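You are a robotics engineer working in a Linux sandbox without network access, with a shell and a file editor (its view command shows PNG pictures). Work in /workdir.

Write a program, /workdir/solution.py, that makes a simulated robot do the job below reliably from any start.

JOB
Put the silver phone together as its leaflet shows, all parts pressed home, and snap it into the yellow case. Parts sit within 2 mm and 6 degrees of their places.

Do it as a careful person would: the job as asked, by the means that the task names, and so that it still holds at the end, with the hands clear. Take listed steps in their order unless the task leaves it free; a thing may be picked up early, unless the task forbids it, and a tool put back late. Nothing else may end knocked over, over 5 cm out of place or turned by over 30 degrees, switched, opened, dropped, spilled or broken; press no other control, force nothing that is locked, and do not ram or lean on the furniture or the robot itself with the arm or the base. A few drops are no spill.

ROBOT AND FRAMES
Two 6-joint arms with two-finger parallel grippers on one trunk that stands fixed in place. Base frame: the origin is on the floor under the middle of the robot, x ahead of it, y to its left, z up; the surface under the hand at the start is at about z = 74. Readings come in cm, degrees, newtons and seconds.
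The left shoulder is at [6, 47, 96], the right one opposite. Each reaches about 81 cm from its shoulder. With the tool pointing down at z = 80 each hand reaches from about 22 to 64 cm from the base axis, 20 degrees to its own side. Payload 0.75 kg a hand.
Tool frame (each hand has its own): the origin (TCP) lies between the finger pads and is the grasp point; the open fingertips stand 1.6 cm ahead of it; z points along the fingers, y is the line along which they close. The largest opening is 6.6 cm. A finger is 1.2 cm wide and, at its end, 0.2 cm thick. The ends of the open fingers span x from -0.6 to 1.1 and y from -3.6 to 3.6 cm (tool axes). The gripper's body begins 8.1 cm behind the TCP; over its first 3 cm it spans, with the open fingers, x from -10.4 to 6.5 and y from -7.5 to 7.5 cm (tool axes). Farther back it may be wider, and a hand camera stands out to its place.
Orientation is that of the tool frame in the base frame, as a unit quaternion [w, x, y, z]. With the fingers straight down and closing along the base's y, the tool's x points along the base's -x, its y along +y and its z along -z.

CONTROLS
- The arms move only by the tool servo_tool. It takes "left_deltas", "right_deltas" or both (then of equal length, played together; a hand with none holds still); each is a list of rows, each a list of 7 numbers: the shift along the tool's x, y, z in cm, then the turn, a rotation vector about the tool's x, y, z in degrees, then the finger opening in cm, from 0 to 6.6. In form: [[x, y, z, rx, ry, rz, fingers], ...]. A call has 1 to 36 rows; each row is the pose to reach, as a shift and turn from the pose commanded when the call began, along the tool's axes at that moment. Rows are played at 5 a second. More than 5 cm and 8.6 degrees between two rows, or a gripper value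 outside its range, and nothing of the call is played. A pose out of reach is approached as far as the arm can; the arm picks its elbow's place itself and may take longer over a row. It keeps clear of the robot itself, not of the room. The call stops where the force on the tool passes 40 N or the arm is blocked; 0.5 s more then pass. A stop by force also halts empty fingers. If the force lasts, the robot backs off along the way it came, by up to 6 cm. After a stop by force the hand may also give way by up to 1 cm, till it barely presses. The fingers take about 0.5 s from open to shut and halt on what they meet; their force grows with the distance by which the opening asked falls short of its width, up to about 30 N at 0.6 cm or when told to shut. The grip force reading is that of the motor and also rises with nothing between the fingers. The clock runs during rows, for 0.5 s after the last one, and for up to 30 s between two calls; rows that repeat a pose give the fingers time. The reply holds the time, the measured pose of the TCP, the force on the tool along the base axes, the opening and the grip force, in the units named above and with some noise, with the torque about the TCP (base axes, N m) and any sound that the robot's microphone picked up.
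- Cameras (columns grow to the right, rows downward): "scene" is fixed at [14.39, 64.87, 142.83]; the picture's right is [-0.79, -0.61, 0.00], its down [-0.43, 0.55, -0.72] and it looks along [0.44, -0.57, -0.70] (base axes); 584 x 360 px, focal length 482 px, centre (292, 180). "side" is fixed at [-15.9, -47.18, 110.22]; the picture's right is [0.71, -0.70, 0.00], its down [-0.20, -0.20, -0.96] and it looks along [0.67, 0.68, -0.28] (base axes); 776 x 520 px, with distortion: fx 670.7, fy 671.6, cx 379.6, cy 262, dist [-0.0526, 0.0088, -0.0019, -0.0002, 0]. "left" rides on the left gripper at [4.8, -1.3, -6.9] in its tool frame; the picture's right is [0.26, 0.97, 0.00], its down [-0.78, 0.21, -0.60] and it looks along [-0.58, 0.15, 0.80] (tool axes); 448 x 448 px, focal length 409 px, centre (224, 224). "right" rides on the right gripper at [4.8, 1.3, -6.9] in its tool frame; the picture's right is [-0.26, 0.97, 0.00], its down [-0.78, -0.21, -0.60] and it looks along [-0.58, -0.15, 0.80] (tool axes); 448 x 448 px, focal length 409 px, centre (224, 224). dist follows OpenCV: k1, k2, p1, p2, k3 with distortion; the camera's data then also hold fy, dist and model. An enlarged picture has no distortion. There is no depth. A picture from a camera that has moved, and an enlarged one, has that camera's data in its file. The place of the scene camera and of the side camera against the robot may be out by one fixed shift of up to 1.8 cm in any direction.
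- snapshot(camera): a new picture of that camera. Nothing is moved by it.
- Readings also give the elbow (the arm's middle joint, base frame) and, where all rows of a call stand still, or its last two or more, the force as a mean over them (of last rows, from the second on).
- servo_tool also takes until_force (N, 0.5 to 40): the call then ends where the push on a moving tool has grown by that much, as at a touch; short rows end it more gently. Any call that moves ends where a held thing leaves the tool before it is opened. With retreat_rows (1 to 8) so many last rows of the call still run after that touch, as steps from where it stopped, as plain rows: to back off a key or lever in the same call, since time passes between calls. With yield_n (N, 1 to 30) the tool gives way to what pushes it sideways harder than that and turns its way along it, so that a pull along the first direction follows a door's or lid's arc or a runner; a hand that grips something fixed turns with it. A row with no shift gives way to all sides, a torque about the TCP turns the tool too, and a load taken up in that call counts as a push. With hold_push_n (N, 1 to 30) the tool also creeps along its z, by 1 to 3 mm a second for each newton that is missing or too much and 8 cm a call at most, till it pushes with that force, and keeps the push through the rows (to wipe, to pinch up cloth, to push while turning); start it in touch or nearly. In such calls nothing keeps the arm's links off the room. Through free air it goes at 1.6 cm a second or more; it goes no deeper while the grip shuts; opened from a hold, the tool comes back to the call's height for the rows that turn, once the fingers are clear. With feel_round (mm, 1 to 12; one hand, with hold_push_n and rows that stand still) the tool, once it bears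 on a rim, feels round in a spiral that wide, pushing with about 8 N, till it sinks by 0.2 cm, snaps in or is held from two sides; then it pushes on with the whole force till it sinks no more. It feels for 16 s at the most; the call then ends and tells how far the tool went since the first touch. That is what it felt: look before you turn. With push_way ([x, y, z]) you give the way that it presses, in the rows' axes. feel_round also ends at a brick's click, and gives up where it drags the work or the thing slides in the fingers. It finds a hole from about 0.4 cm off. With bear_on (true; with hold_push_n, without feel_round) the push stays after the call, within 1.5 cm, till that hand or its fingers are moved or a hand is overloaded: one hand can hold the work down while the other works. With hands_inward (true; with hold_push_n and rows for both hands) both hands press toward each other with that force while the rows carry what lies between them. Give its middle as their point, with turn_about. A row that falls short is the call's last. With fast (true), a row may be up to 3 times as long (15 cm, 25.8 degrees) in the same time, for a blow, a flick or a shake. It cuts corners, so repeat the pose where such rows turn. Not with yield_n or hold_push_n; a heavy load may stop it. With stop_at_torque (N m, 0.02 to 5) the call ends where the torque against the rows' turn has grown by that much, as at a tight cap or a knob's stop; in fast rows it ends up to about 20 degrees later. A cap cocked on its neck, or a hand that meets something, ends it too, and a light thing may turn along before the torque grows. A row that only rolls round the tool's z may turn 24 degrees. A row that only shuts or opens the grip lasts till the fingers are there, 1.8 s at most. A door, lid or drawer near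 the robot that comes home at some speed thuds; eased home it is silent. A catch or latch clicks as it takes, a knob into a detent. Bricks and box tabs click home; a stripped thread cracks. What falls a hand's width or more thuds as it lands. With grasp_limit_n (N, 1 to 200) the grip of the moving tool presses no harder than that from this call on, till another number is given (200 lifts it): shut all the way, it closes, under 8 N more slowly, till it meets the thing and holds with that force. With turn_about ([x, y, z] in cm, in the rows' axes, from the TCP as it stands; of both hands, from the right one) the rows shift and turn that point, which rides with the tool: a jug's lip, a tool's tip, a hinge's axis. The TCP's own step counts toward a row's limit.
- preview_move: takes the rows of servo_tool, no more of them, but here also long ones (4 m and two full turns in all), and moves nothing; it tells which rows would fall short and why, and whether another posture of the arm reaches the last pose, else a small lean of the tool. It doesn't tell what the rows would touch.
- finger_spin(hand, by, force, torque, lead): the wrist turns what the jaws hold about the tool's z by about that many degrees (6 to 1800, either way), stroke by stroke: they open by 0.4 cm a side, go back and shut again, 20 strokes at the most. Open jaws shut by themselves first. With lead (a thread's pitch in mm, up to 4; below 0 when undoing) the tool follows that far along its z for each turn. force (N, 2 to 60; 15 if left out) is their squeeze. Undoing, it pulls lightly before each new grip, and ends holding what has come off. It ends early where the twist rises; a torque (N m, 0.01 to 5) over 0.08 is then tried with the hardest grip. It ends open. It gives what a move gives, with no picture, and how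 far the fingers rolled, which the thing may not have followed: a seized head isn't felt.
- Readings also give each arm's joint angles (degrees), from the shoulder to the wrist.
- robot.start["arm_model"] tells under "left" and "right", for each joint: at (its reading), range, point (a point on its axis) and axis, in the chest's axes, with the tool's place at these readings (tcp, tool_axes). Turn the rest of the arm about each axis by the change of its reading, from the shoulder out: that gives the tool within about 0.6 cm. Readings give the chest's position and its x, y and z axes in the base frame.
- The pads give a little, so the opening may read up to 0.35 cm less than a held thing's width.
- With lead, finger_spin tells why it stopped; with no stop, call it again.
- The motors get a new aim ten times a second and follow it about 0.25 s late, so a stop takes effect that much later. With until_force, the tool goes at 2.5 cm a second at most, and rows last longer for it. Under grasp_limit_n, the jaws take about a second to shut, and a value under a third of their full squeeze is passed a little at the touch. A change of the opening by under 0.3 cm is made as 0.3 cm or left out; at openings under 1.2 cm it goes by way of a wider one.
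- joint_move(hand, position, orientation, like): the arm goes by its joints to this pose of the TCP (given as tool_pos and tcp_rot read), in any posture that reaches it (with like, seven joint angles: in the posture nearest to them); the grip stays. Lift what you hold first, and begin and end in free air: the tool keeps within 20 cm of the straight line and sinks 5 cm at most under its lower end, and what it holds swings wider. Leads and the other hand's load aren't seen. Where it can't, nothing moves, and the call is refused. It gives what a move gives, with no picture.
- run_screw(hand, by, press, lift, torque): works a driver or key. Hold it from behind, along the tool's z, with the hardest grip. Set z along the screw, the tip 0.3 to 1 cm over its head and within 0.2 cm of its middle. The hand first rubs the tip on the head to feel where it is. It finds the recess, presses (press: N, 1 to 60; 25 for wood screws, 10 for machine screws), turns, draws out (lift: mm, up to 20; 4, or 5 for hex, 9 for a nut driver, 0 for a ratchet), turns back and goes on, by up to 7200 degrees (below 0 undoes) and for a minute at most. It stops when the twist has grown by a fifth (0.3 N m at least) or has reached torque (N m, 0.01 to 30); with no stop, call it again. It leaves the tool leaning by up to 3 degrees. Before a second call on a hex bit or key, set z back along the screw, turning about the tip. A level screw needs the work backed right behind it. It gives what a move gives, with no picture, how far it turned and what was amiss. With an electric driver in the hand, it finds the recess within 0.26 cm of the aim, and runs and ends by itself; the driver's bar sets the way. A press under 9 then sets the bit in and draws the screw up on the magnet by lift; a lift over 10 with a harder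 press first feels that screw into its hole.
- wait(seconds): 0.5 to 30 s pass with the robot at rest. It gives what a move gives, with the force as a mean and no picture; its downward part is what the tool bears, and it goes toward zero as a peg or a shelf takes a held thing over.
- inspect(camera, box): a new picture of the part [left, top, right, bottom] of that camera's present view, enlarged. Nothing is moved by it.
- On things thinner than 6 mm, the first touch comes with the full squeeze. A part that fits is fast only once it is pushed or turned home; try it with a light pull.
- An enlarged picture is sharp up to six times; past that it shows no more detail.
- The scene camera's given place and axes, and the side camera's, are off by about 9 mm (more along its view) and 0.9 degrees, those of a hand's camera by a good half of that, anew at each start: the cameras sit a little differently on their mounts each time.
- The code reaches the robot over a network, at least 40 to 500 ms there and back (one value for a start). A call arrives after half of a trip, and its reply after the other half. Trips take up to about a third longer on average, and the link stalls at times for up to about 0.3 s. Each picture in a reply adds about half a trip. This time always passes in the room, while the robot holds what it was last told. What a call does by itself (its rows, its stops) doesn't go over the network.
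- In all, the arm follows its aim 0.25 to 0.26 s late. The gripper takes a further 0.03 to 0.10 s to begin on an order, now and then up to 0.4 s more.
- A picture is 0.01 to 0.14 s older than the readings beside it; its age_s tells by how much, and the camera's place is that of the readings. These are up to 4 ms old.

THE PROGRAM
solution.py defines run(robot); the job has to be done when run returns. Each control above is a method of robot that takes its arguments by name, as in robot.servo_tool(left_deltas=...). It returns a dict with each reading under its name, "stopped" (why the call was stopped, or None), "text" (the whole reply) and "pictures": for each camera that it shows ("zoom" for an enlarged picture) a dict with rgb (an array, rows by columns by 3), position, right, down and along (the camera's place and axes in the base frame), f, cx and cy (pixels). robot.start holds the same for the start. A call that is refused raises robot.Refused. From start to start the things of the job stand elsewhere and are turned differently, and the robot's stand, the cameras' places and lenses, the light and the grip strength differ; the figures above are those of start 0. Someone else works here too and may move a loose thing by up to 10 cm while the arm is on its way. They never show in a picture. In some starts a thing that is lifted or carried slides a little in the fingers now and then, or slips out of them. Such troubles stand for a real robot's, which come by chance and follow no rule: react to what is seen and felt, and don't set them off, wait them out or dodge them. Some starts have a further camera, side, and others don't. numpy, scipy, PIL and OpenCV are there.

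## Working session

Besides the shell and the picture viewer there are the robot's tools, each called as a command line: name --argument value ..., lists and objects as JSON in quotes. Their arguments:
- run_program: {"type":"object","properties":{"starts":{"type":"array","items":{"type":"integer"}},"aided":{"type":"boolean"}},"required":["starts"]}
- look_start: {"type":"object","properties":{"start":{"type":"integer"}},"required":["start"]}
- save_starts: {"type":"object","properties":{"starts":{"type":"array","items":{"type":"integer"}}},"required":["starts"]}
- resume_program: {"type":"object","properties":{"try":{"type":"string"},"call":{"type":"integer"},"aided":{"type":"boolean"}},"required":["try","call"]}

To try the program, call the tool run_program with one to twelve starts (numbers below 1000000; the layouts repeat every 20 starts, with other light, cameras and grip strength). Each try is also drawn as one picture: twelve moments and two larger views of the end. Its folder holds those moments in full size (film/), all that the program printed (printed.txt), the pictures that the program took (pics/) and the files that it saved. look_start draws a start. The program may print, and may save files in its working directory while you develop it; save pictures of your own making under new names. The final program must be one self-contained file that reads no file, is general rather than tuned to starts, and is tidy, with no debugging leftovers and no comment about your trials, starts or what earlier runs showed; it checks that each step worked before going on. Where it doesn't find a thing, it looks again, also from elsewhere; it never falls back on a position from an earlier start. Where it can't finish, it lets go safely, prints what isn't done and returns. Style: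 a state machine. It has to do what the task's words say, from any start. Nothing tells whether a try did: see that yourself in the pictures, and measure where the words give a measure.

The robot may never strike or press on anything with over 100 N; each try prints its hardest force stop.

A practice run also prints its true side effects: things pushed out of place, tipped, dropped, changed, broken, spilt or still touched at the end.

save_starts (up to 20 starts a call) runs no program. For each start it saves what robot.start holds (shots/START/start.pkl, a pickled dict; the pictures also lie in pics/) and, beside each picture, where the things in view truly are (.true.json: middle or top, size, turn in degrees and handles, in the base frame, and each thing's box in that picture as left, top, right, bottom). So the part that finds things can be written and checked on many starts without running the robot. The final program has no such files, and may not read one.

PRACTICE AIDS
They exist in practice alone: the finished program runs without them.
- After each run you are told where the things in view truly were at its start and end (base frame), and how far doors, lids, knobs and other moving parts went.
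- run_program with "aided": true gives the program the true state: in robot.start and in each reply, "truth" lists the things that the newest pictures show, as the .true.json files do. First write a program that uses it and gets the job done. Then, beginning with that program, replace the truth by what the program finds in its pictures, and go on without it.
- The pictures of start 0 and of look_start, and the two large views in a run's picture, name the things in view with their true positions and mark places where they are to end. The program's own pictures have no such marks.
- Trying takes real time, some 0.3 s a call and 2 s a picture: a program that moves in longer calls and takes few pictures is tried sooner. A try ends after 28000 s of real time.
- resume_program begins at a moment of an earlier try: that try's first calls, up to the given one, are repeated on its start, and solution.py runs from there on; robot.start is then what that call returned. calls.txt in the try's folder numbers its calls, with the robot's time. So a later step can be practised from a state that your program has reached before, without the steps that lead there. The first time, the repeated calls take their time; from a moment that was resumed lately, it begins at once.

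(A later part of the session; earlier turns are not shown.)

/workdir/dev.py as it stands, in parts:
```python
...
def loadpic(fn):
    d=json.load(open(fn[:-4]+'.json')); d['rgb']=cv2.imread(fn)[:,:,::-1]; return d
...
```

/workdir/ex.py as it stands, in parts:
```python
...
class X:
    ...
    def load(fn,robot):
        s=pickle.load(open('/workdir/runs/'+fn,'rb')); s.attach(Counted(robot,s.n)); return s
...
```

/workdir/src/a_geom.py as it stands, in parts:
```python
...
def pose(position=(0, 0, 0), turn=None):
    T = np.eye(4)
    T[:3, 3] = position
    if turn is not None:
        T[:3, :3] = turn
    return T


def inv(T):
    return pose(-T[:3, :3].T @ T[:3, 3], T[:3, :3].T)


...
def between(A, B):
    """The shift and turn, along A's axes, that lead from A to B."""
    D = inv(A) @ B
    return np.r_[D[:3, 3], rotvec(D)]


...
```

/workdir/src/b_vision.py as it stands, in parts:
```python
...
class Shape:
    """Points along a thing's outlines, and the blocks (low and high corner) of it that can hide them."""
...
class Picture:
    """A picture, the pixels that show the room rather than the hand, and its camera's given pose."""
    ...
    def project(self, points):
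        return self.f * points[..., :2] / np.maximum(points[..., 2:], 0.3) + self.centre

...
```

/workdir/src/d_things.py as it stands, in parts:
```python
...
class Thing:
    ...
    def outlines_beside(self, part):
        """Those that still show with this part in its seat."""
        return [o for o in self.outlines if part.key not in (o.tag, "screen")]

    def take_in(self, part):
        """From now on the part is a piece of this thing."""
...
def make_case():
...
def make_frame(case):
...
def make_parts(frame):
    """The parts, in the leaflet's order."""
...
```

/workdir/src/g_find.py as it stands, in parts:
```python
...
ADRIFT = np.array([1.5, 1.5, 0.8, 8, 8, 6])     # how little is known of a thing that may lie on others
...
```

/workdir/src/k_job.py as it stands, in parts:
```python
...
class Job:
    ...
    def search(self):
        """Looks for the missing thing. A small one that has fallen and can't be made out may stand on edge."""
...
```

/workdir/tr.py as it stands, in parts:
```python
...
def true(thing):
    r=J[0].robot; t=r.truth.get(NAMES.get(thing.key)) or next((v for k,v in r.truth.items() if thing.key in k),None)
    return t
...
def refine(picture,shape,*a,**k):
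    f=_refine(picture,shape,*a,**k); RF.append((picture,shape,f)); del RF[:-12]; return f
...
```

run_program --starts '[1020,1021,1022,1023,1024,1025,1026,1027,1028,1029]'

```text
start 1020: the program ran to its end; ended at 932 s after 637 calls; force stops 0; side effects: none; picture: runs/104_start1020/film.png
truly, at the start (base frame, cm): yellow phone case middle [48.8, 7.9, 74.4], turned -98.0 degrees; earpiece speaker middle [36.5, 33.9, 75.5], turned 19.0 degrees; square loudspeaker middle [46.5, -13.7, 75.5], turned -113.0 degrees; vibration motor middle [45.4, -19.1, 75.5], turned -21.0 degrees; silver phone frame middle [34.5, 6.3, 74.3], turned -106.0 degrees; green logic board middle [47.4, 26.4, 75.4], turned -71.0 degrees; steel shield lid middle [47.0, 32.1, 75.4], turned -57.0 degrees; camera module middle [45.0, 36.7, 75.5], turned -80.0 degrees; blue charging board middle [48.3, -6.1, 75.2], turned 94.0 degrees; slim red battery middle [46.9, -4.6, 74.6], turned -10.0 degrees; black touch screen middle [54.8, -15.3, 75.4], turned -104.0 degrees; square parts board middle [42.2, 30.0, 74.6], turned -71.0 degrees; smartphone leaflet middle [67.1, 22.0, 87.3], turned -97.0 degrees; square parts board middle [51.4, -14.6, 74.6], turned -101.0 degrees
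truly, at the end (base frame, cm): yellow phone case middle [48.9, 7.9, 74.4], turned -98.0 degrees; earpiece speaker middle [48.3, 13.1, 74.4], turned -98.0 degrees; square loudspeaker middle [49.7, 2.5, 74.5], turned -98.0 degrees; vibration motor middle [46.4, 2.9, 74.4], turned -98.0 degrees; silver phone frame middle [48.9, 7.9, 74.5], turned -98.0 degrees; green logic board middle [49.3, 10.7, 74.4], turned -98.0 degrees; steel shield lid middle [49.2, 10.7, 74.6], turned -98.0 degrees; camera module middle [50.8, 12.8, 74.5], turned -97.0 degrees; blue charging board middle [48.0, 2.7, 74.5], turned -98.0 degrees; slim red battery middle [48.7, 6.6, 74.5], turned -98.0 degrees; black touch screen middle [48.9, 7.9, 74.9], turned -98.0 degrees; square parts board middle [42.1, 30.1, 74.6], turned -71.0 degrees; blue silicone pad middle [42.0, -48.8, 75.4], turned -88.0 degrees; open red phone middle [50.2, -48.8, 75.6], turned -93.0 degrees; green lead middle [35.9, 60.5, 74.2]; green plug middle [47.2, 57.1, 74.5], turned -90.0 degrees
Setback: the phone isn't where it was
Pressed home: logic board
Pressed home: shield lid
Pressed home: earpiece
Pressed home: camera module
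Setback: there is no way to move the charging board
Pressed home: charging board
Not yet in its seat: vibration motor
Pressed home: vibration motor
Pressed home: loudspeaker
Pressed home: battery
Pressed home: screen
Pressed home: phone
The phone is put together and in its case.

start 1021: the program ran to its end; ended at 842 s after 595 calls; force stops 0; side effects: none; picture: runs/104_start1021/film.png
truly, at the start (base frame, cm): yellow phone case middle [51.6, -1.9, 74.4], turned 92.0 degrees; earpiece speaker middle [44.4, 30.2, 75.5], turned 2.0 degrees; square loudspeaker middle [30.2, -15.1, 75.5], turned -97.0 degrees; vibration motor middle [30.7, -20.5, 75.5], turned -5.0 degrees; silver phone frame middle [35.0, 9.3, 74.3], turned -96.0 degrees; green logic board middle [52.7, 20.0, 75.4], turned -88.0 degrees; steel shield lid middle [53.9, 25.5, 75.4], turned -74.0 degrees; camera module middle [53.4, 30.5, 75.5], turned -97.0 degrees; blue charging board middle [29.7, -9.6, 75.5], turned -77.0 degrees; slim red battery middle [33.7, 18.9, 74.6], turned -131.0 degrees; black touch screen middle [38.7, -14.3, 75.4], turned -88.0 degrees; square parts board middle [35.2, -14.6, 74.6], turned -85.0 degrees; square parts board middle [48.8, 24.8, 74.6], turned -88.0 degrees; smartphone leaflet middle [73.2, 6.3, 87.3], turned -83.0 degrees
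truly, at the end (base frame, cm): yellow phone case middle [34.1, 19.4, 74.4], turned 92.0 degrees; earpiece speaker middle [35.6, 14.2, 74.5], turned 92.0 degrees; square loudspeaker middle [32.5, 24.5, 74.5], turned -88.0 degrees; vibration motor middle [35.8, 24.6, 74.4], turned 92.0 degrees; silver phone frame middle [34.1, 19.4, 74.5], turned 92.0 degrees; green logic board middle [34.2, 16.5, 74.4], turned 92.0 degrees; steel shield lid middle [34.3, 16.5, 74.6], turned 91.0 degrees; camera module middle [33.0, 14.2, 74.5], turned 92.0 degrees; blue charging board middle [34.2, 24.6, 74.5], turned 92.0 degrees; slim red battery middle [34.1, 20.7, 74.5], turned 92.0 degrees; black touch screen middle [34.1, 19.4, 74.9], turned 92.0 degrees; square parts board middle [35.2, -14.6, 74.6], turned -85.0 degrees; green lead middle [35.9, 55.5, 74.2]; square parts board middle [48.7, 24.9, 74.6], turned -88.0 degrees; blue silicone pad middle [42.0, -53.8, 75.4], turned -88.0 degrees; green plug middle [47.2, 52.1, 74.5], turned -90.0 degrees
Pressed home: logic board
Pressed home: shield lid
Pressed home: earpiece
Pressed home: camera module
Pressed home: charging board
Pressed home: vibration motor
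Pressed home: loudspeaker
Pressed home: battery
Pressed home: screen
Pressed home: phone
The phone is put together and in its case.

start 1022: the program ran to its end; ended at 755 s after 537 calls; force stops 0; side effects: none; picture: runs/104_start1022/film.png
truly, at the start (base frame, cm): yellow phone case middle [37.8, -0.3, 74.4], turned -79.0 degrees; earpiece speaker middle [22.9, 24.0, 75.5], turned 23.0 degrees; square loudspeaker middle [26.9, -23.8, 75.5], turned -79.0 degrees; vibration motor middle [29.1, -28.9, 75.5], turned 13.0 degrees; silver phone frame middle [27.9, -0.6, 74.3], turned -94.0 degrees; green logic board middle [34.4, 17.5, 75.4], turned -67.0 degrees; steel shield lid middle [33.5, 23.1, 75.4], turned -53.0 degrees; camera module middle [31.2, 27.5, 75.5], turned -76.0 degrees; blue charging board middle [24.8, -18.8, 75.5], turned -59.0 degrees; slim red battery middle [40.8, 2.6, 75.0], turned -69.0 degrees; black touch screen middle [34.7, -20.5, 75.4], turned -70.0 degrees; square parts board middle [31.5, -21.8, 74.6], turned -67.0 degrees; square parts board middle [28.9, 20.6, 74.6], turned -67.0 degrees; smartphone leaflet middle [62.3, -4.1, 87.3], turned -104.0 degrees; open red phone middle [40.2, -58.8, 75.6], turned -93.0 degrees; blue silicone pad middle [32.0, -58.8, 75.4], turned -88.0 degrees
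truly, at the end (base frame, cm): yellow phone case middle [37.8, -0.3, 74.4], turned -79.0 degrees; earpiece speaker middle [35.6, 4.5, 74.5], turned -78.0 degrees; square loudspeaker middle [40.3, -5.1, 74.5], turned 101.0 degrees; vibration motor middle [37.1, -5.8, 74.4], turned -79.0 degrees; silver phone frame middle [37.8, -0.3, 74.5], turned -79.0 degrees; green logic board middle [37.3, 2.5, 74.4], turned -79.0 degrees; steel shield lid middle [37.2, 2.5, 74.6], turned -79.0 degrees; camera module middle [38.1, 5.0, 74.5], turned -78.0 degrees; blue charging board middle [38.6, -5.5, 74.5], turned -79.0 degrees; slim red battery middle [38.1, -1.6, 74.5], turned -79.0 degrees; black touch screen middle [37.8, -0.3, 74.9], turned -79.0 degrees; square parts board middle [28.9, 20.6, 74.6], turned -67.0 degrees; square parts board middle [31.5, -21.8, 74.6], turned -67.0 degrees; green plug middle [37.2, 47.1, 74.5], turned -90.0 degrees; green lead middle [25.9, 50.5, 74.2]; green plug middle [37.2, 53.9, 74.5], turned -90.0 degrees
Pressed home: logic board
Pressed home: shield lid
Pressed home: earpiece
Pressed home: camera module
Pressed home: charging board
Pressed home: vibration motor
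Pressed home: loudspeaker
Setback: the fingers can't get beside the battery
Pressed home: battery
Pressed home: screen
Pressed home: phone
The phone is put together and in its case.

start 1023: the program ran to its end; ended at 881 s after 595 calls; force stops 0; side effects: none; picture: runs/104_start1023/film.png
truly, at the start (base frame, cm): yellow phone case middle [51.4, -5.6, 74.4], turned -43.0 degrees; earpiece speaker middle [33.5, 21.8, 75.5], turned 16.0 degrees; square loudspeaker middle [40.1, -29.4, 75.5], turned -98.0 degrees; vibration motor middle [40.5, -34.9, 75.5], turned -6.0 degrees; silver phone frame middle [37.8, -6.8, 74.3], turned -90.0 degrees; green logic board middle [44.1, 13.9, 75.4], turned -74.0 degrees; steel shield lid middle [44.0, 19.6, 75.4], turned -60.0 degrees; camera module middle [42.2, 24.3, 75.5], turned -83.0 degrees; blue charging board middle [39.7, -23.9, 75.5], turned -78.0 degrees; slim red battery middle [40.9, 8.8, 74.6], turned 12.0 degrees; black touch screen middle [48.6, -28.8, 75.4], turned -89.0 degrees; square parts board middle [45.1, -29.0, 74.6], turned -86.0 degrees; square parts board middle [39.1, 17.7, 74.6], turned -74.0 degrees; smartphone leaflet middle [73.3, -6.6, 87.3], turned -98.0 degrees; blue silicone pad middle [42.0, -63.8, 75.4], turned -88.0 degrees; open red phone middle [50.2, -63.8, 75.6], turned -93.0 degrees
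truly, at the end (base frame, cm): yellow phone case middle [40.1, -14.9, 74.4], turned -4.0 degrees; earpiece speaker middle [34.8, -15.8, 74.4], turned -4.0 degrees; square loudspeaker middle [45.4, -13.7, 74.5], turned 176.0 degrees; vibration motor middle [45.2, -17.0, 74.4], turned -5.0 degrees; silver phone frame middle [40.1, -14.9, 74.5], turned -4.0 degrees; green logic board middle [37.2, -14.7, 74.4], turned -4.0 degrees; steel shield lid middle [37.2, -14.8, 74.6], turned -3.0 degrees; camera module middle [35.0, -13.3, 74.5], turned -3.0 degrees; blue charging board middle [45.2, -15.5, 74.5], turned -4.0 degrees; slim red battery middle [41.4, -15.0, 74.5], turned -3.0 degrees; black touch screen middle [40.1, -14.9, 74.9], turned -5.0 degrees; green lead middle [35.9, 45.5, 74.2]; square parts board middle [45.1, -29.0, 74.6], turned -86.0 degrees; square parts board middle [39.1, 17.7, 74.6], turned -74.0 degrees; green plug middle [47.2, 42.1, 74.5], turned -90.0 degrees; green plug middle [47.2, 48.9, 74.5], turned -90.0 degrees
Pressed home: logic board
Pressed home: shield lid
Pressed home: earpiece
Pressed home: camera module
Pressed home: charging board
Pressed home: vibration motor
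Pressed home: loudspeaker
Setback: something is in the way of the battery
Pressed home: battery
Not yet in its seat: screen
Pressed home: screen
Pressed home: phone
The phone is put together and in its case.

start 1024: the program ran to its end; ended at 1229 s after 906 calls; force stops 0; side effects: none; picture: runs/104_start1024/film.png
truly, at the start (base frame, cm): yellow phone case middle [50.7, -6.8, 74.7], turned 151.0 degrees; earpiece speaker middle [40.1, 15.0, 75.5], turned 0.0 degrees; square loudspeaker middle [41.0, -33.9, 75.5], turned -112.0 degrees; vibration motor middle [40.0, -39.3, 75.5], turned -20.0 degrees; silver phone frame middle [36.3, -16.1, 74.3], turned -84.0 degrees; green logic board middle [48.1, 4.5, 75.4], turned -90.0 degrees; steel shield lid middle [49.5, 10.0, 75.4], turned -76.0 degrees; camera module middle [49.1, 15.0, 75.5], turned -99.0 degrees; blue charging board middle [41.9, -28.5, 75.5], turned -92.0 degrees; slim red battery middle [52.5, -1.6, 74.5], turned 72.0 degrees; black touch screen middle [49.3, -35.4, 75.4], turned -103.0 degrees; square parts board middle [44.3, 9.5, 74.6], turned -90.0 degrees; square parts board middle [45.9, -34.8, 74.6], turned -100.0 degrees; smartphone leaflet middle [71.1, -21.3, 87.3], turned -95.0 degrees; blue silicone pad middle [42.0, -68.8, 75.4], turned -88.0 degrees
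truly, at the end (base frame, cm): yellow phone case middle [41.2, -13.7, 74.4], turned 151.0 degrees; earpiece speaker middle [46.3, -15.1, 74.4], turned 151.0 degrees; square loudspeaker middle [35.9, -12.5, 74.5], turned 151.0 degrees; silver phone frame middle [41.2, -13.7, 74.5], turned 151.0 degrees; green logic board middle [43.7, -15.1, 74.4], turned 151.0 degrees; steel shield lid middle [43.8, -15.0, 74.6], turned 151.0 degrees; camera module middle [45.1, -17.3, 74.5], turned 152.0 degrees; blue charging board middle [36.8, -11.0, 74.5], turned 151.0 degrees; slim red battery middle [40.1, -13.1, 74.5], turned 151.0 degrees; black touch screen middle [41.2, -13.7, 74.9], turned 151.0 degrees; square parts board middle [45.9, -34.8, 74.6], turned -100.0 degrees; square parts board middle [44.3, 9.5, 74.6], turned -90.0 degrees
Pressed home: logic board
Not yet in its seat: shield lid
Pressed home: shield lid
Pressed home: earpiece
Pressed home: camera module
Setback: stopped in row 14 (right hand): the held thing left the tool; the commanded pose is now the measured one
Setback: stopped in row 8 (right hand): the held thing left the tool; the commanded pose is now the measured one
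Brushing over the spot where it may stand: charging board
Brushing over the spot where it may stand: charging board
Brushing over the spot where it may stand: charging board
Pressed home: charging board
Setback: stopped in row 3 (right hand): the held thing left the tool; the commanded pose is now the measured one
Not yet in its seat: vibration motor
Pressed home: vibration motor
Setback: stopped in row 12 (right hand): the held thing left the tool; the commanded pose is now the measured one
Pressed home: loudspeaker
Setback: stopped in row 4 (right hand): the held thing left the tool; the commanded pose is now the measured one
Pressed home: battery
Pressed home: screen
Pressed home: phone
The phone is put together and in its case.

start 1025: the program ran to its end; ended at 859 s after 585 calls; force stops 0; side effects: none; picture: runs/104_start1025/film.png
truly, at the start (base frame, cm): yellow phone case middle [56.6, -5.9, 74.4], turned -89.0 degrees; earpiece speaker middle [46.4, 24.8, 75.5], turned -7.0 degrees; square loudspeaker middle [48.2, -24.3, 75.5], turned -120.0 degrees; vibration motor middle [46.5, -29.5, 75.5], turned -28.0 degrees; silver phone frame middle [43.5, -5.2, 74.3], turned -110.0 degrees; green logic board middle [53.1, 13.4, 75.4], turned -97.0 degrees; steel shield lid middle [55.2, 18.7, 75.4], turned -83.0 degrees; camera module middle [55.4, 23.7, 75.5], turned -106.0 degrees; blue charging board middle [50.0, -19.1, 75.5], turned -100.0 degrees; slim red battery middle [36.1, 11.1, 74.2], turned -158.0 degrees; black touch screen middle [56.3, -26.9, 75.4], turned -111.0 degrees; square parts board middle [53.0, -25.8, 74.6], turned -108.0 degrees; square parts board middle [49.9, 18.9, 74.6], turned -97.0 degrees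; open red phone middle [55.2, -63.8, 75.6], turned -93.0 degrees; smartphone leaflet middle [78.3, -10.4, 87.3], turned -96.0 degrees; long parts board middle [59.3, -63.8, 74.6], turned -90.0 degrees
truly, at the end (base frame, cm): yellow phone case middle [38.6, -16.6, 74.4], turned -90.0 degrees; earpiece speaker middle [37.3, -11.4, 74.4], turned -90.0 degrees; square loudspeaker middle [40.1, -21.7, 74.5], turned 90.0 degrees; vibration motor middle [36.8, -21.8, 74.5], turned -90.0 degrees; silver phone frame middle [38.6, -16.6, 74.5], turned -90.0 degrees; green logic board middle [38.6, -13.7, 74.4], turned -90.0 degrees; steel shield lid middle [38.5, -13.7, 74.6], turned -90.0 degrees; camera module middle [39.8, -11.4, 74.5], turned -90.0 degrees; blue charging board middle [38.3, -21.8, 74.5], turned -90.0 degrees; slim red battery middle [38.6, -17.9, 74.5], turned -90.0 degrees; black touch screen middle [38.6, -16.6, 74.9], turned -90.0 degrees; green lead middle [40.9, 45.5, 74.2]; green plug middle [52.2, 42.1, 74.5], turned -90.0 degrees; square parts board middle [49.9, 18.9, 74.6], turned -97.0 degrees; square parts board middle [52.9, -25.9, 74.6], turned -108.0 degrees; green plug middle [52.2, 48.9, 74.5], turned -90.0 degrees
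Pressed home: logic board
Pressed home: shield lid
Pressed home: earpiece
Pressed home: camera module
Pressed home: charging board
Pressed home: vibration motor
Not yet in its seat: loudspeaker
Pressed home: loudspeaker
Pressed home: battery
Pressed home: screen
Pressed home: phone
The phone is put together and in its case.

start 1026: the program ran to its end; ended at 1298 s after 708 calls; force stops 0; side effects: none; picture: runs/104_start1026/film.png
truly, at the start (base frame, cm): yellow phone case middle [52.9, 3.9, 74.4], turned -93.0 degrees; earpiece speaker middle [40.8, 30.6, 75.5], turned -18.0 degrees; square loudspeaker middle [40.3, -14.5, 75.5], turned -119.0 degrees; vibration motor middle [38.7, -19.8, 75.5], turned -27.0 degrees; silver phone frame middle [41.8, 3.6, 74.3], turned -105.0 degrees; green logic board middle [45.1, 18.2, 75.4], turned -108.0 degrees; steel shield lid middle [48.2, 23.0, 75.4], turned -94.0 degrees; camera module middle [49.3, 27.8, 75.5], turned -117.0 degrees; blue charging board middle [41.9, -9.3, 75.5], turned -99.0 degrees; slim red battery middle [55.8, 6.5, 75.1], turned -159.0 degrees; black touch screen middle [48.4, -17.0, 75.4], turned -110.0 degrees; square parts board middle [45.1, -16.0, 74.6], turned -107.0 degrees; square parts board middle [43.1, 24.1, 74.6], turned -108.0 degrees
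truly, at the end (base frame, cm): yellow phone case middle [38.1, 10.6, 74.4], turned -13.0 degrees; earpiece speaker middle [32.8, 10.6, 74.4], turned -13.0 degrees; square loudspeaker middle [43.5, 10.9, 74.5], turned 167.0 degrees; vibration motor middle [42.7, 7.8, 74.5], turned -13.0 degrees; silver phone frame middle [38.1, 10.6, 74.5], turned -13.0 degrees; green logic board middle [35.2, 11.3, 74.4], turned -13.0 degrees; steel shield lid middle [35.2, 11.2, 74.6], turned -13.0 degrees; camera module middle [33.3, 13.0, 74.5], turned -13.0 degrees; blue charging board middle [43.1, 9.3, 74.5], turned -11.0 degrees; slim red battery middle [39.3, 10.3, 74.5], turned -13.0 degrees; black touch screen middle [38.1, 10.6, 74.9], turned -13.0 degrees; square parts board middle [43.1, 24.1, 74.6], turned -108.0 degrees; green lead middle [40.9, 55.5, 74.2]; square parts board middle [45.1, -16.0, 74.6], turned -107.0 degrees; blue silicone pad middle [47.0, -53.8, 75.4], turned -88.0 degrees; green plug middle [52.2, 52.1, 74.5], turned -90.0 degrees
Setback: stopped in row 5 (left hand): the held thing left the tool; the commanded pose is now the measured one
Pressed home: logic board
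Pressed home: shield lid
Not yet in its seat: earpiece
Pressed home: earpiece
Pressed home: camera module
Pressed home: charging board
Pressed home: vibration motor
Pressed home: loudspeaker
Pressed home: battery
Setback: stopped in row 5 (right hand): the held thing left the tool; the commanded pose is now the measured one
Setback: the fingers can't get beside the screen
Pressed home: screen
Pressed home: phone
The phone is put together and in its case.

start 1027: the program ran to its end; ended at 983 s after 631 calls; force stops 0; side effects: none; picture: runs/104_start1027/film.png
truly, at the start (base frame, cm): yellow phone case middle [51.9, -0.3, 74.4], turned -65.0 degrees; earpiece speaker middle [41.1, 28.0, 75.5], turned 8.0 degrees; square loudspeaker middle [39.9, -23.2, 75.5], turned -109.0 degrees; vibration motor middle [39.3, -28.7, 75.5], turned -17.0 degrees; silver phone frame middle [36.1, -2.5, 74.3], turned -86.0 degrees; green logic board middle [50.5, 18.7, 75.4], turned -82.0 degrees; steel shield lid middle [51.1, 24.4, 75.4], turned -68.0 degrees; camera module middle [50.0, 29.2, 75.5], turned -91.0 degrees; blue charging board middle [40.6, -17.8, 75.5], turned -89.0 degrees; slim red battery middle [51.8, 6.3, 75.1], turned -178.0 degrees; black touch screen middle [48.4, -24.3, 75.4], turned -100.0 degrees; square parts board middle [44.9, -23.9, 74.6], turned -97.0 degrees; square parts board middle [46.0, 23.1, 74.6], turned -82.0 degrees; smartphone leaflet middle [69.8, 8.4, 87.3], turned -91.0 degrees
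truly, at the end (base frame, cm): yellow phone case middle [30.5, -15.2, 74.4], turned -85.0 degrees; earpiece speaker middle [28.8, -10.1, 74.5], turned -85.0 degrees; square loudspeaker middle [32.6, -20.2, 74.5], turned 95.0 degrees; vibration motor middle [29.3, -20.5, 74.4], turned -85.0 degrees; silver phone frame middle [30.5, -15.2, 74.5], turned -85.0 degrees; green logic board middle [30.3, -12.3, 74.4], turned -85.0 degrees; steel shield lid middle [30.2, -12.3, 74.6], turned -86.0 degrees; camera module middle [31.3, -9.9, 74.5], turned -84.0 degrees; blue charging board middle [30.8, -20.4, 74.5], turned -85.0 degrees; slim red battery middle [30.7, -16.5, 74.5], turned -85.0 degrees; black touch screen middle [30.5, -15.2, 74.9], turned -85.0 degrees; green lead middle [35.9, 50.5, 74.2]; square parts board middle [44.9, -23.9, 74.6], turned -97.0 degrees; square parts board middle [46.0, 23.1, 74.6], turned -82.0 degrees; green plug middle [47.2, 47.1, 74.5], turned -90.0 degrees; blue silicone pad middle [42.0, -58.8, 75.4], turned -88.0 degrees
Pressed home: logic board
Pressed home: shield lid
Setback: stopped in row 4 (left hand): the held thing left the tool; the commanded pose is now the measured one
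Pressed home: earpiece
Pressed home: camera module
Pressed home: charging board
Pressed home: vibration motor
Pressed home: loudspeaker
Setback: the fingers can't get beside the battery
Pressed home: battery
Pressed home: screen
Pressed home: phone
The phone is put together and in its case.

start 1028: the program ran to its end; ended at 1031 s after 534 calls; force stops 0; side effects: none; picture: runs/104_start1028/film.png
truly, at the start (base frame, cm): yellow phone case middle [54.5, -4.5, 74.4], turned -92.0 degrees; earpiece speaker middle [43.3, 24.4, 75.5], turned -16.0 degrees; square loudspeaker middle [44.0, -30.0, 75.5], turned -94.0 degrees; vibration motor middle [44.7, -35.4, 75.5], turned -2.0 degrees; silver phone frame middle [44.3, -3.4, 74.3], turned -77.0 degrees; green logic board middle [48.0, 12.1, 75.4], turned -106.0 degrees; steel shield lid middle [50.9, 17.0, 75.4], turned -92.0 degrees; camera module middle [51.9, 21.9, 75.5], turned -115.0 degrees; blue charging board middle [43.2, -24.5, 75.5], turned -74.0 degrees; slim red battery middle [47.6, -19.9, 74.6], turned 66.0 degrees; black touch screen middle [52.4, -28.8, 75.4], turned -85.0 degrees; square parts board middle [48.9, -29.3, 74.6], turned -82.0 degrees; square parts board middle [45.8, 18.0, 74.6], turned -106.0 degrees; smartphone leaflet middle [76.0, -2.9, 87.3], turned -71.0 degrees
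truly, at the end (base frame, cm): yellow phone case middle [34.0, -14.9, 74.4], turned -92.0 degrees; earpiece speaker middle [33.0, -9.7, 74.4], turned -92.0 degrees; square loudspeaker middle [35.3, -20.1, 74.5], turned -93.0 degrees; vibration motor middle [32.1, -20.0, 74.4], turned -92.0 degrees; silver phone frame middle [34.0, -14.9, 74.5], turned -92.0 degrees; green logic board middle [34.1, -12.0, 74.4], turned -92.0 degrees; steel shield lid middle [34.0, -12.0, 74.6], turned -93.0 degrees; camera module middle [35.5, -9.8, 74.5], turned -92.0 degrees; blue charging board middle [33.6, -20.1, 74.5], turned -93.0 degrees; slim red battery middle [34.0, -16.2, 74.5], turned -92.0 degrees; black touch screen middle [34.0, -14.9, 74.9], turned -93.0 degrees; green lead middle [40.9, 45.5, 74.2]; square parts board middle [48.9, -29.3, 74.6], turned -82.0 degrees; square parts board middle [45.8, 18.0, 74.6], turned -106.0 degrees; green plug middle [52.1, 42.1, 74.5], turned -90.0 degrees; green plug middle [52.1, 48.9, 74.5], turned -90.0 degrees
Setback: the phone isn't where it was
Pressed home: logic board
Pressed home: shield lid
Pressed home: earpiece
Pressed home: camera module
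Setback: stopped in row 8 (right hand): the held thing left the tool; the commanded pose is now the measured one
Pressed home: charging board
Pressed home: vibration motor
Pressed home: loudspeaker
Pressed home: battery
Pressed home: screen
Pressed home: phone
The phone is put together and in its case.

start 1029: the program ran to its end; ended at 855 s after 561 calls; force stops 0; side effects: none; picture: runs/104_start1029/film.png
truly, at the start (base frame, cm): yellow phone case middle [48.3, -5.9, 74.4], turned -89.0 degrees; earpiece speaker middle [39.8, 19.7, 75.5], turned -5.0 degrees; square loudspeaker middle [40.3, -29.3, 75.5], turned -77.0 degrees; vibration motor middle [42.6, -34.3, 75.5], turned 15.0 degrees; silver phone frame middle [29.4, -6.4, 74.3], turned -80.0 degrees; green logic board middle [46.8, 8.5, 75.4], turned -95.0 degrees; steel shield lid middle [48.7, 13.9, 75.4], turned -81.0 degrees; camera module middle [48.7, 18.9, 75.5], turned -104.0 degrees; blue charging board middle [38.0, -24.3, 75.5], turned -57.0 degrees; slim red battery middle [55.4, 30.1, 74.2], turned 77.0 degrees; black touch screen middle [48.0, -25.7, 75.4], turned -68.0 degrees; square parts board middle [44.8, -27.2, 74.6], turned -65.0 degrees; square parts board middle [43.5, 13.9, 74.6], turned -95.0 degrees; open red phone middle [45.2, -63.8, 75.6], turned -93.0 degrees; long parts board middle [49.3, -63.8, 74.6], turned -90.0 degrees; white touch screen middle [53.4, -63.8, 75.4], turned -87.0 degrees
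truly, at the end (base frame, cm): yellow phone case middle [48.3, -5.9, 74.4], turned -89.0 degrees; earpiece speaker middle [47.0, -0.8, 74.4], turned -90.0 degrees; square loudspeaker middle [49.9, -11.1, 74.5], turned -89.0 degrees; vibration motor middle [46.6, -11.1, 74.5], turned -90.0 degrees; silver phone frame middle [48.3, -5.9, 74.5], turned -89.0 degrees; green logic board middle [48.3, -3.0, 74.4], turned -89.0 degrees; steel shield lid middle [48.2, -3.0, 74.6], turned -89.0 degrees; camera module middle [49.5, -0.8, 74.5], turned -89.0 degrees; blue charging board middle [48.2, -11.1, 74.5], turned -89.0 degrees; slim red battery middle [48.3, -7.2, 74.5], turned -89.0 degrees; black touch screen middle [48.3, -5.9, 74.9], turned -90.0 degrees; green lead middle [30.9, 45.5, 74.2]; green plug middle [42.1, 42.1, 74.5], turned -90.0 degrees; square parts board middle [44.8, -27.2, 74.6], turned -65.0 degrees; green plug middle [42.1, 48.9, 74.5], turned -90.0 degrees; square parts board middle [43.5, 13.9, 74.6], turned -95.0 degrees
Pressed home: logic board
Pressed home: shield lid
Pressed home: earpiece
Pressed home: camera module
Pressed home: charging board
Pressed home: vibration motor
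Pressed home: loudspeaker
Pressed home: battery
Pressed home: screen
Pressed home: phone
The phone is put together and in its case.
```

```bash
cd /workdir && ls runs/104_start1024 runs/104_start1024/film | head -50; ls runs/104_start1024/pics | wc -l; cat runs/104_start1024/printed.txt; grep -n "heard\|left the tool" runs/104_start1024/calls.txt | head -40; head -3 runs/104_start1024/calls.txt | cut -c1-200
```

```text
runs/104_start1024:
calls.txt
film
film.png
pics
printed.txt
solution.py

runs/104_start1024/film:
00_0s.png
01_48s.png
02_96s.png
03_140s.png
04_199s.png
05_308s.png
06_425s.png
07_649s.png
08_760s.png
09_889s.png
10_1095s.png
11_1229s.png
638
Pressed home: logic board
Not yet in its seat: shield lid
Pressed home: shield lid
Pressed home: earpiece
Pressed home: camera module
Setback: stopped in row 14 (right hand): the held thing left the tool; the commanded pose is now the measured one
Setback: stopped in row 8 (right hand): the held thing left the tool; the commanded pose is now the measured one
Brushing over the spot where it may stand: charging board
Brushing over the spot where it may stand: charging board
Brushing over the spot where it may stand: charging board
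Pressed home: charging board
Setback: stopped in row 3 (right hand): the held thing left the tool; the commanded pose is now the measured one
Not yet in its seat: vibration motor
Pressed home: vibration motor
Setback: stopped in row 12 (right hand): the held thing left the tool; the commanded pose is now the measured one
Pressed home: loudspeaker
Setback: stopped in row 4 (right hand): the held thing left the tool; the commanded pose is now the measured one
Pressed home: battery
Pressed home: screen
Pressed home: phone
The phone is put together and in its case.
1 1.3 s joint_move
2 5.3 s servo_tool
3 6.2 s joint_move
```

View /workdir/runs/104_start1024/film.png

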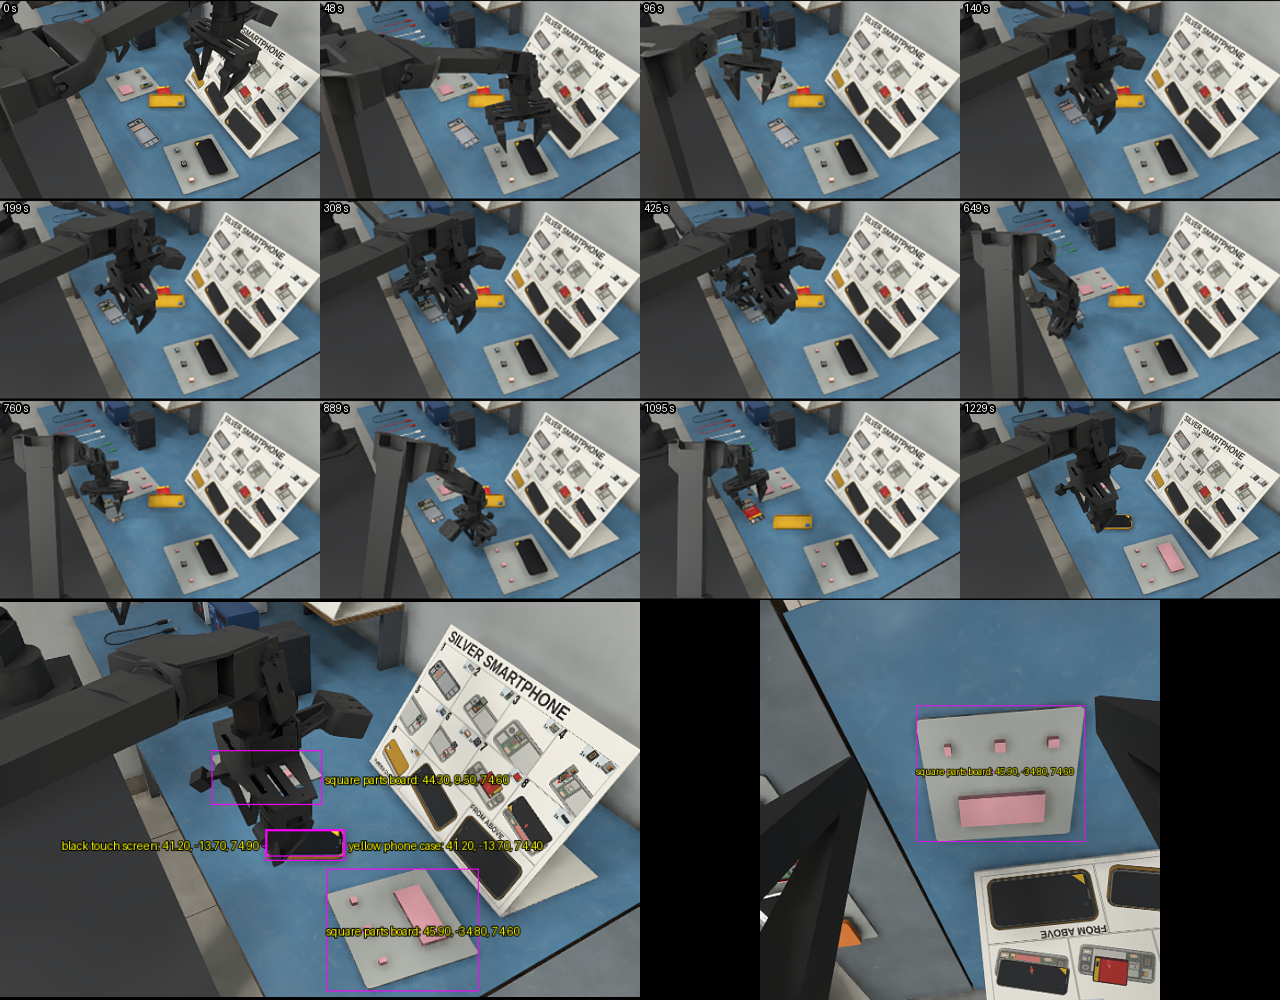

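```bash
cd /workdir && ls runs/104_start1024/pics/*.png | tail -48 | xargs -n1 basename | tr '\n' ' '; python3 - <<'P'
import glob,cv2,numpy as np
fs=sorted(glob.glob('/workdir/runs/104_start1024/pics/*.png'))[-44:-20]
ims=[]
for f in fs:
    im=cv2.resize(cv2.imread(f),(260,260),interpolation=cv2.INTER_AREA); cv2.putText(im,f.split('/')[-1][:8],(4,16),0,.5,(0,255,255),1); ims.append(im)
cv2.imwrite('/workdir/v/a.jpg',np.vstack([np.hstack(ims[i:i+6]) for i in range(0,24,6)]))
P
```

```text
758_zoom.png 767_zoom.png 770_zoom.png 773_zoom.png 775_zoom.png 778_zoom.png 786_right.png 787_zoom.png 789_zoom.png 791_zoom.png 794_zoom.png 800_zoom.png 802_zoom.png 811_zoom.png 813_right.png 814_zoom.png 816_zoom.png 818_zoom.png 832_zoom.png 838_zoom.png 841_right.png 843_zoom.png 846_zoom.png 857_zoom.png 863_zoom.png 866_zoom.png 875_zoom.png 878_zoom.png 880_zoom.png 882_zoom.png 893_zoom.png 898_zoom.png 900_right.png 902_zoom.png 905_zoom.png 911_zoom.png 921_zoom.png 924_zoom.png 927_zoom.png 929_zoom.png 931_zoom.png 935_zoom.png 940_zoom.png 944_right.png 946_zoom.png 949_zoom.png 954_zoom.png 964_zoom.png 
```

View /workdir/v/a.jpg

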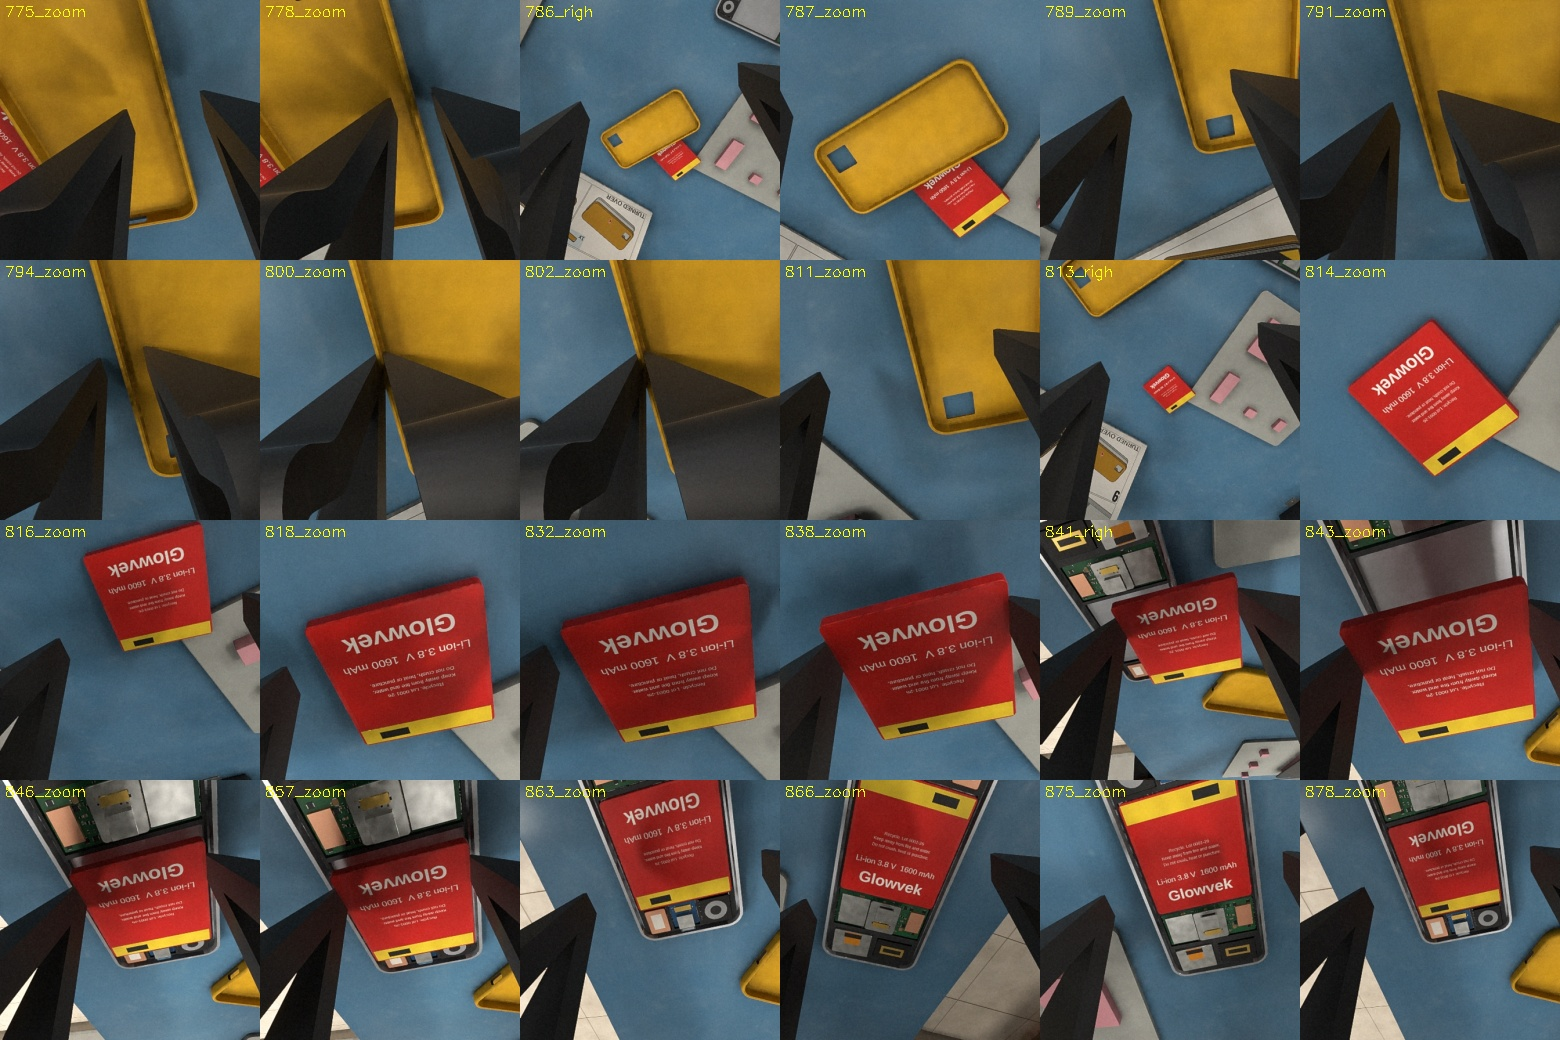

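```bash
cd /workdir && cat > t69.py <<'P'
from dev import *
import re
frame=make_frame(make_case()); parts=make_parts(frame); P={p.key:p for p in parts}
for p in parts[:-1]:
    if p.key!='motor': frame.take_in(p)
for n in (863,878):
    p=Picture(loadpic(f'runs/104_start1024/pics/{n}_zoom.png'))
    best=None
    # seed from the battery, on the table's plane as given by the camera
    for z in (73.0,74.0,75.0):
        C=p.given; mid=C[:3,3]+C[:3,2]*(z-C[2,3])/C[2,2]
        for s,T in search(p,P['battery'].shape,inv(C)@pose(mid),5,np.arange(-180,180,4),0.12,2):
            f=refine(p,P['battery'].shape,T,ADRIFT,.5)
            if best is None or f.merit>best.merit: best=f
    F=refine(p,Shape(frame.outlines_beside(P['motor']),frame.spacing,frame.blocks),best.T@inv(P['battery'].seat),ADRIFT,.2)
    m=refine(p,P['motor'].shape,F.T@P['motor'].seat,(.3,.3,.03,.5,.5,5),.15)
    print(n,'frame score %.2f'%F.score,'motor score %.2f'%m.score,between(F.T@P['motor'].seat,m.T))
P
python3 t69.py
cat > t70.py <<'P'
import numpy as np
seat={'earpiece':(-5.150,-1.248),'speaker':(5.191,1.53),'motor':(5.19,-1.761),'logic':(-2.901,0),'shield':(-2.9,-.1),'camera':(-5.151,1.252),'charger':(5.189,-.231),'battery':(1.293,0),'screen':(0,0),'case':(0,0)}
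order='case earpiece speaker motor frame logic shield camera charger battery screen'.split()
R={1020:[(48.9,7.9,-98),(48.3,13.1,-98),(49.7,2.5,-98),(46.4,2.9,-98),(48.9,7.9,-98),(49.3,10.7,-98),(49.2,10.7,-98),(50.8,12.8,-97),(48.0,2.7,-98),(48.7,6.6,-98),(48.9,7.9,-98)],
1021:[(34.1,19.4,92),(35.6,14.2,92),(32.5,24.5,-88),(35.8,24.6,92),(34.1,19.4,92),(34.2,16.5,92),(34.3,16.5,91),(33.0,14.2,92),(34.2,24.6,92),(34.1,20.7,92),(34.1,19.4,92)],
1022:[(37.8,-.3,-79),(35.6,4.5,-78),(40.3,-5.1,101),(37.1,-5.8,-79),(37.8,-.3,-79),(37.3,2.5,-79),(37.2,2.5,-79),(38.1,5.0,-78),(38.6,-5.5,-79),(38.1,-1.6,-79),(37.8,-.3,-79)],
1023:[(40.1,-14.9,-4),(34.8,-15.8,-4),(45.4,-13.7,176),(45.2,-17.0,-5),(40.1,-14.9,-4),(37.2,-14.7,-4),(37.2,-14.8,-3),(35.0,-13.3,-3),(45.2,-15.5,-4),(41.4,-15.0,-3),(40.1,-14.9,-5)],
1024:[(41.2,-13.7,151),(46.3,-15.1,151),(35.9,-12.5,151),None,(41.2,-13.7,151),(43.7,-15.1,151),(43.8,-15.0,151),(45.1,-17.3,152),(36.8,-11.0,151),(40.1,-13.1,151),(41.2,-13.7,151)],
1025:[(38.6,-16.6,-90),(37.3,-11.4,-90),(40.1,-21.7,90),(36.8,-21.8,-90),(38.6,-16.6,-90),(38.6,-13.7,-90),(38.5,-13.7,-90),(39.8,-11.4,-90),(38.3,-21.8,-90),(38.6,-17.9,-90),(38.6,-16.6,-90)],
1026:[(38.1,10.6,-13),(32.8,10.6,-13),(43.5,10.9,167),(42.7,7.8,-13),(38.1,10.6,-13),(35.2,11.3,-13),(35.2,11.2,-13),(33.3,13.0,-13),(43.1,9.3,-11),(39.3,10.3,-13),(38.1,10.6,-13)],
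1027:[(30.5,-15.2,-85),(28.8,-10.1,-85),(32.6,-20.2,95),(29.3,-20.5,-85),(30.5,-15.2,-85),(30.3,-12.3,-85),(30.2,-12.3,-86),(31.3,-9.9,-84),(30.8,-20.4,-85),(30.7,-16.5,-85),(30.5,-15.2,-85)],
1028:[(34.0,-14.9,-92),(33.0,-9.7,-92),(35.3,-20.1,-93),(32.1,-20.0,-92),(34.0,-14.9,-92),(34.1,-12.0,-92),(34.0,-12.0,-93),(35.5,-9.8,-92),(33.6,-20.1,-93),(34.0,-16.2,-92),(34.0,-14.9,-93)],
1029:[(48.3,-5.9,-89),(47.0,-.8,-90),(49.9,-11.1,-89),(46.6,-11.1,-90),(48.3,-5.9,-89),(48.3,-3.0,-89),(48.2,-3.0,-89),(49.5,-.8,-89),(48.2,-11.1,-89),(48.3,-7.2,-89),(48.3,-5.9,-90)]}
for s,r in R.items():
    d=dict(zip(order,r)); x,y,a=d['frame']; c,n=np.cos(np.radians(a)),np.sin(np.radians(a)); e={};t={}
    for k,(u,v) in seat.items():
        if d[k]:
            e[k]=np.hypot(d[k][0]-x-c*u+n*v,d[k][1]-y-n*u-c*v); m=180 if k=='speaker' else 360; t[k]=abs((d[k][2]-a+m/2)%m-m/2)
    print(s,'worst offset %.2f cm (%s)'%(max(e.values()),max(e,key=e.get)),'worst turn',max(t.values()),'speaker turn',(d['speaker'][2]-a+90)%360-90)
P
python3 t70.py
```

```text
863 frame score 0.75 motor score 0.72 [-0.04 -0.01  0.01 -0.1  -0.33 -0.27]
878 frame score 0.93 motor score 0.71 [-0.01 -0.    0.01 -0.05 -0.33 -0.16]
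1020 worst offset 0.11 cm (motor) worst turn 1.0 speaker turn 0
1021 worst offset 0.13 cm (motor) worst turn 1.0 speaker turn 180
1022 worst offset 0.08 cm (motor) worst turn 1.0 speaker turn 180
1023 worst offset 0.08 cm (earpiece) worst turn 1.0 speaker turn 180
1024 worst offset 0.04 cm (battery) worst turn 1.0 speaker turn 0
1025 worst offset 0.10 cm (speaker) worst turn 0.0 speaker turn 180
1026 worst offset 0.10 cm (motor) worst turn 2.0 speaker turn 180
1027 worst offset 0.13 cm (speaker) worst turn 1.0 speaker turn 180
1028 worst offset 0.07 cm (camera) worst turn 1.0 speaker turn -1
1029 worst offset 0.08 cm (camera) worst turn 1.0 speaker turn 0
```

```bash
cd /workdir && python3 - <<'P'
import json,glob,pickle,cv2,numpy as np
f=sorted(glob.glob('shots/*/pics/*scene*.true.json'))[0]; d=json.load(open(f)); print(f,type(d), list(d)[:8] if isinstance(d,dict) else '')
L=d if isinstance(d,list) else next(v for v in d.values() if isinstance(v,list))
for t in L:
    if any(k in t['name'] for k in('speaker','motor','camera')): print(t)
import sys; sys.path.insert(0,'.')
from dev import *
P=pickle.load(open('v/speakers.pkl','rb'))
P=[r for r in P if r[2] in('GRASP','SURVEY') and r[3]!='held']
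P.sort(key=lambda r:-r[6].f/r[5][2,3])
ims=[]
for d,n,st,kind,wrong,T,p in P[:24:2]:
    c=p.project(T[:3,3]); h=int(1.45*p.f/T[2,3]); im=cv2.getRectSubPix(p.rgb.astype(np.float32),(2*h,2*h),tuple(map(float,c)))
    im=(255*(np.clip(im/255,0,1)**.55)).astype(np.uint8); ims.append(cv2.resize(im,(330,330))[...,::-1])
cv2.imwrite('v/a.jpg',np.vstack([np.hstack(ims[i:i+4]) for i in range(0,12,4)]))
P
```

```text
shots/0/pics/000_scene.true.json <class 'dict'> ['time_s', 'things']
{'name': 'earpiece speaker', 'centre': [36.5, 33.9, 75.5], 'size': [1.4, 2.1, 0.4], 'yaw': 19.0, 'tilt': 0, 'foot_top_z': [75.3, 75.7], 'box': [299, 326, 311, 340]}
{'name': 'square loudspeaker', 'centre': [46.5, -13.7, 75.5], 'size': [1.6, 1.6, 0.4], 'yaw': -113.0, 'tilt': 0, 'foot_top_z': [75.3, 75.7], 'box': [389, 149, 399, 156]}
{'name': 'vibration motor', 'centre': [45.4, -19.1, 75.5], 'size': [1.6, 1.2, 0.4], 'yaw': -21.0, 'tilt': 0, 'foot_top_z': [75.3, 75.7]}
{'name': 'camera module', 'centre': [45.0, 36.7, 75.5], 'size': [1.7, 2.2, 0.4], 'yaw': -80.0, 'tilt': 0, 'foot_top_z': [75.3, 75.7], 'box': [243, 309, 260, 324]}
```

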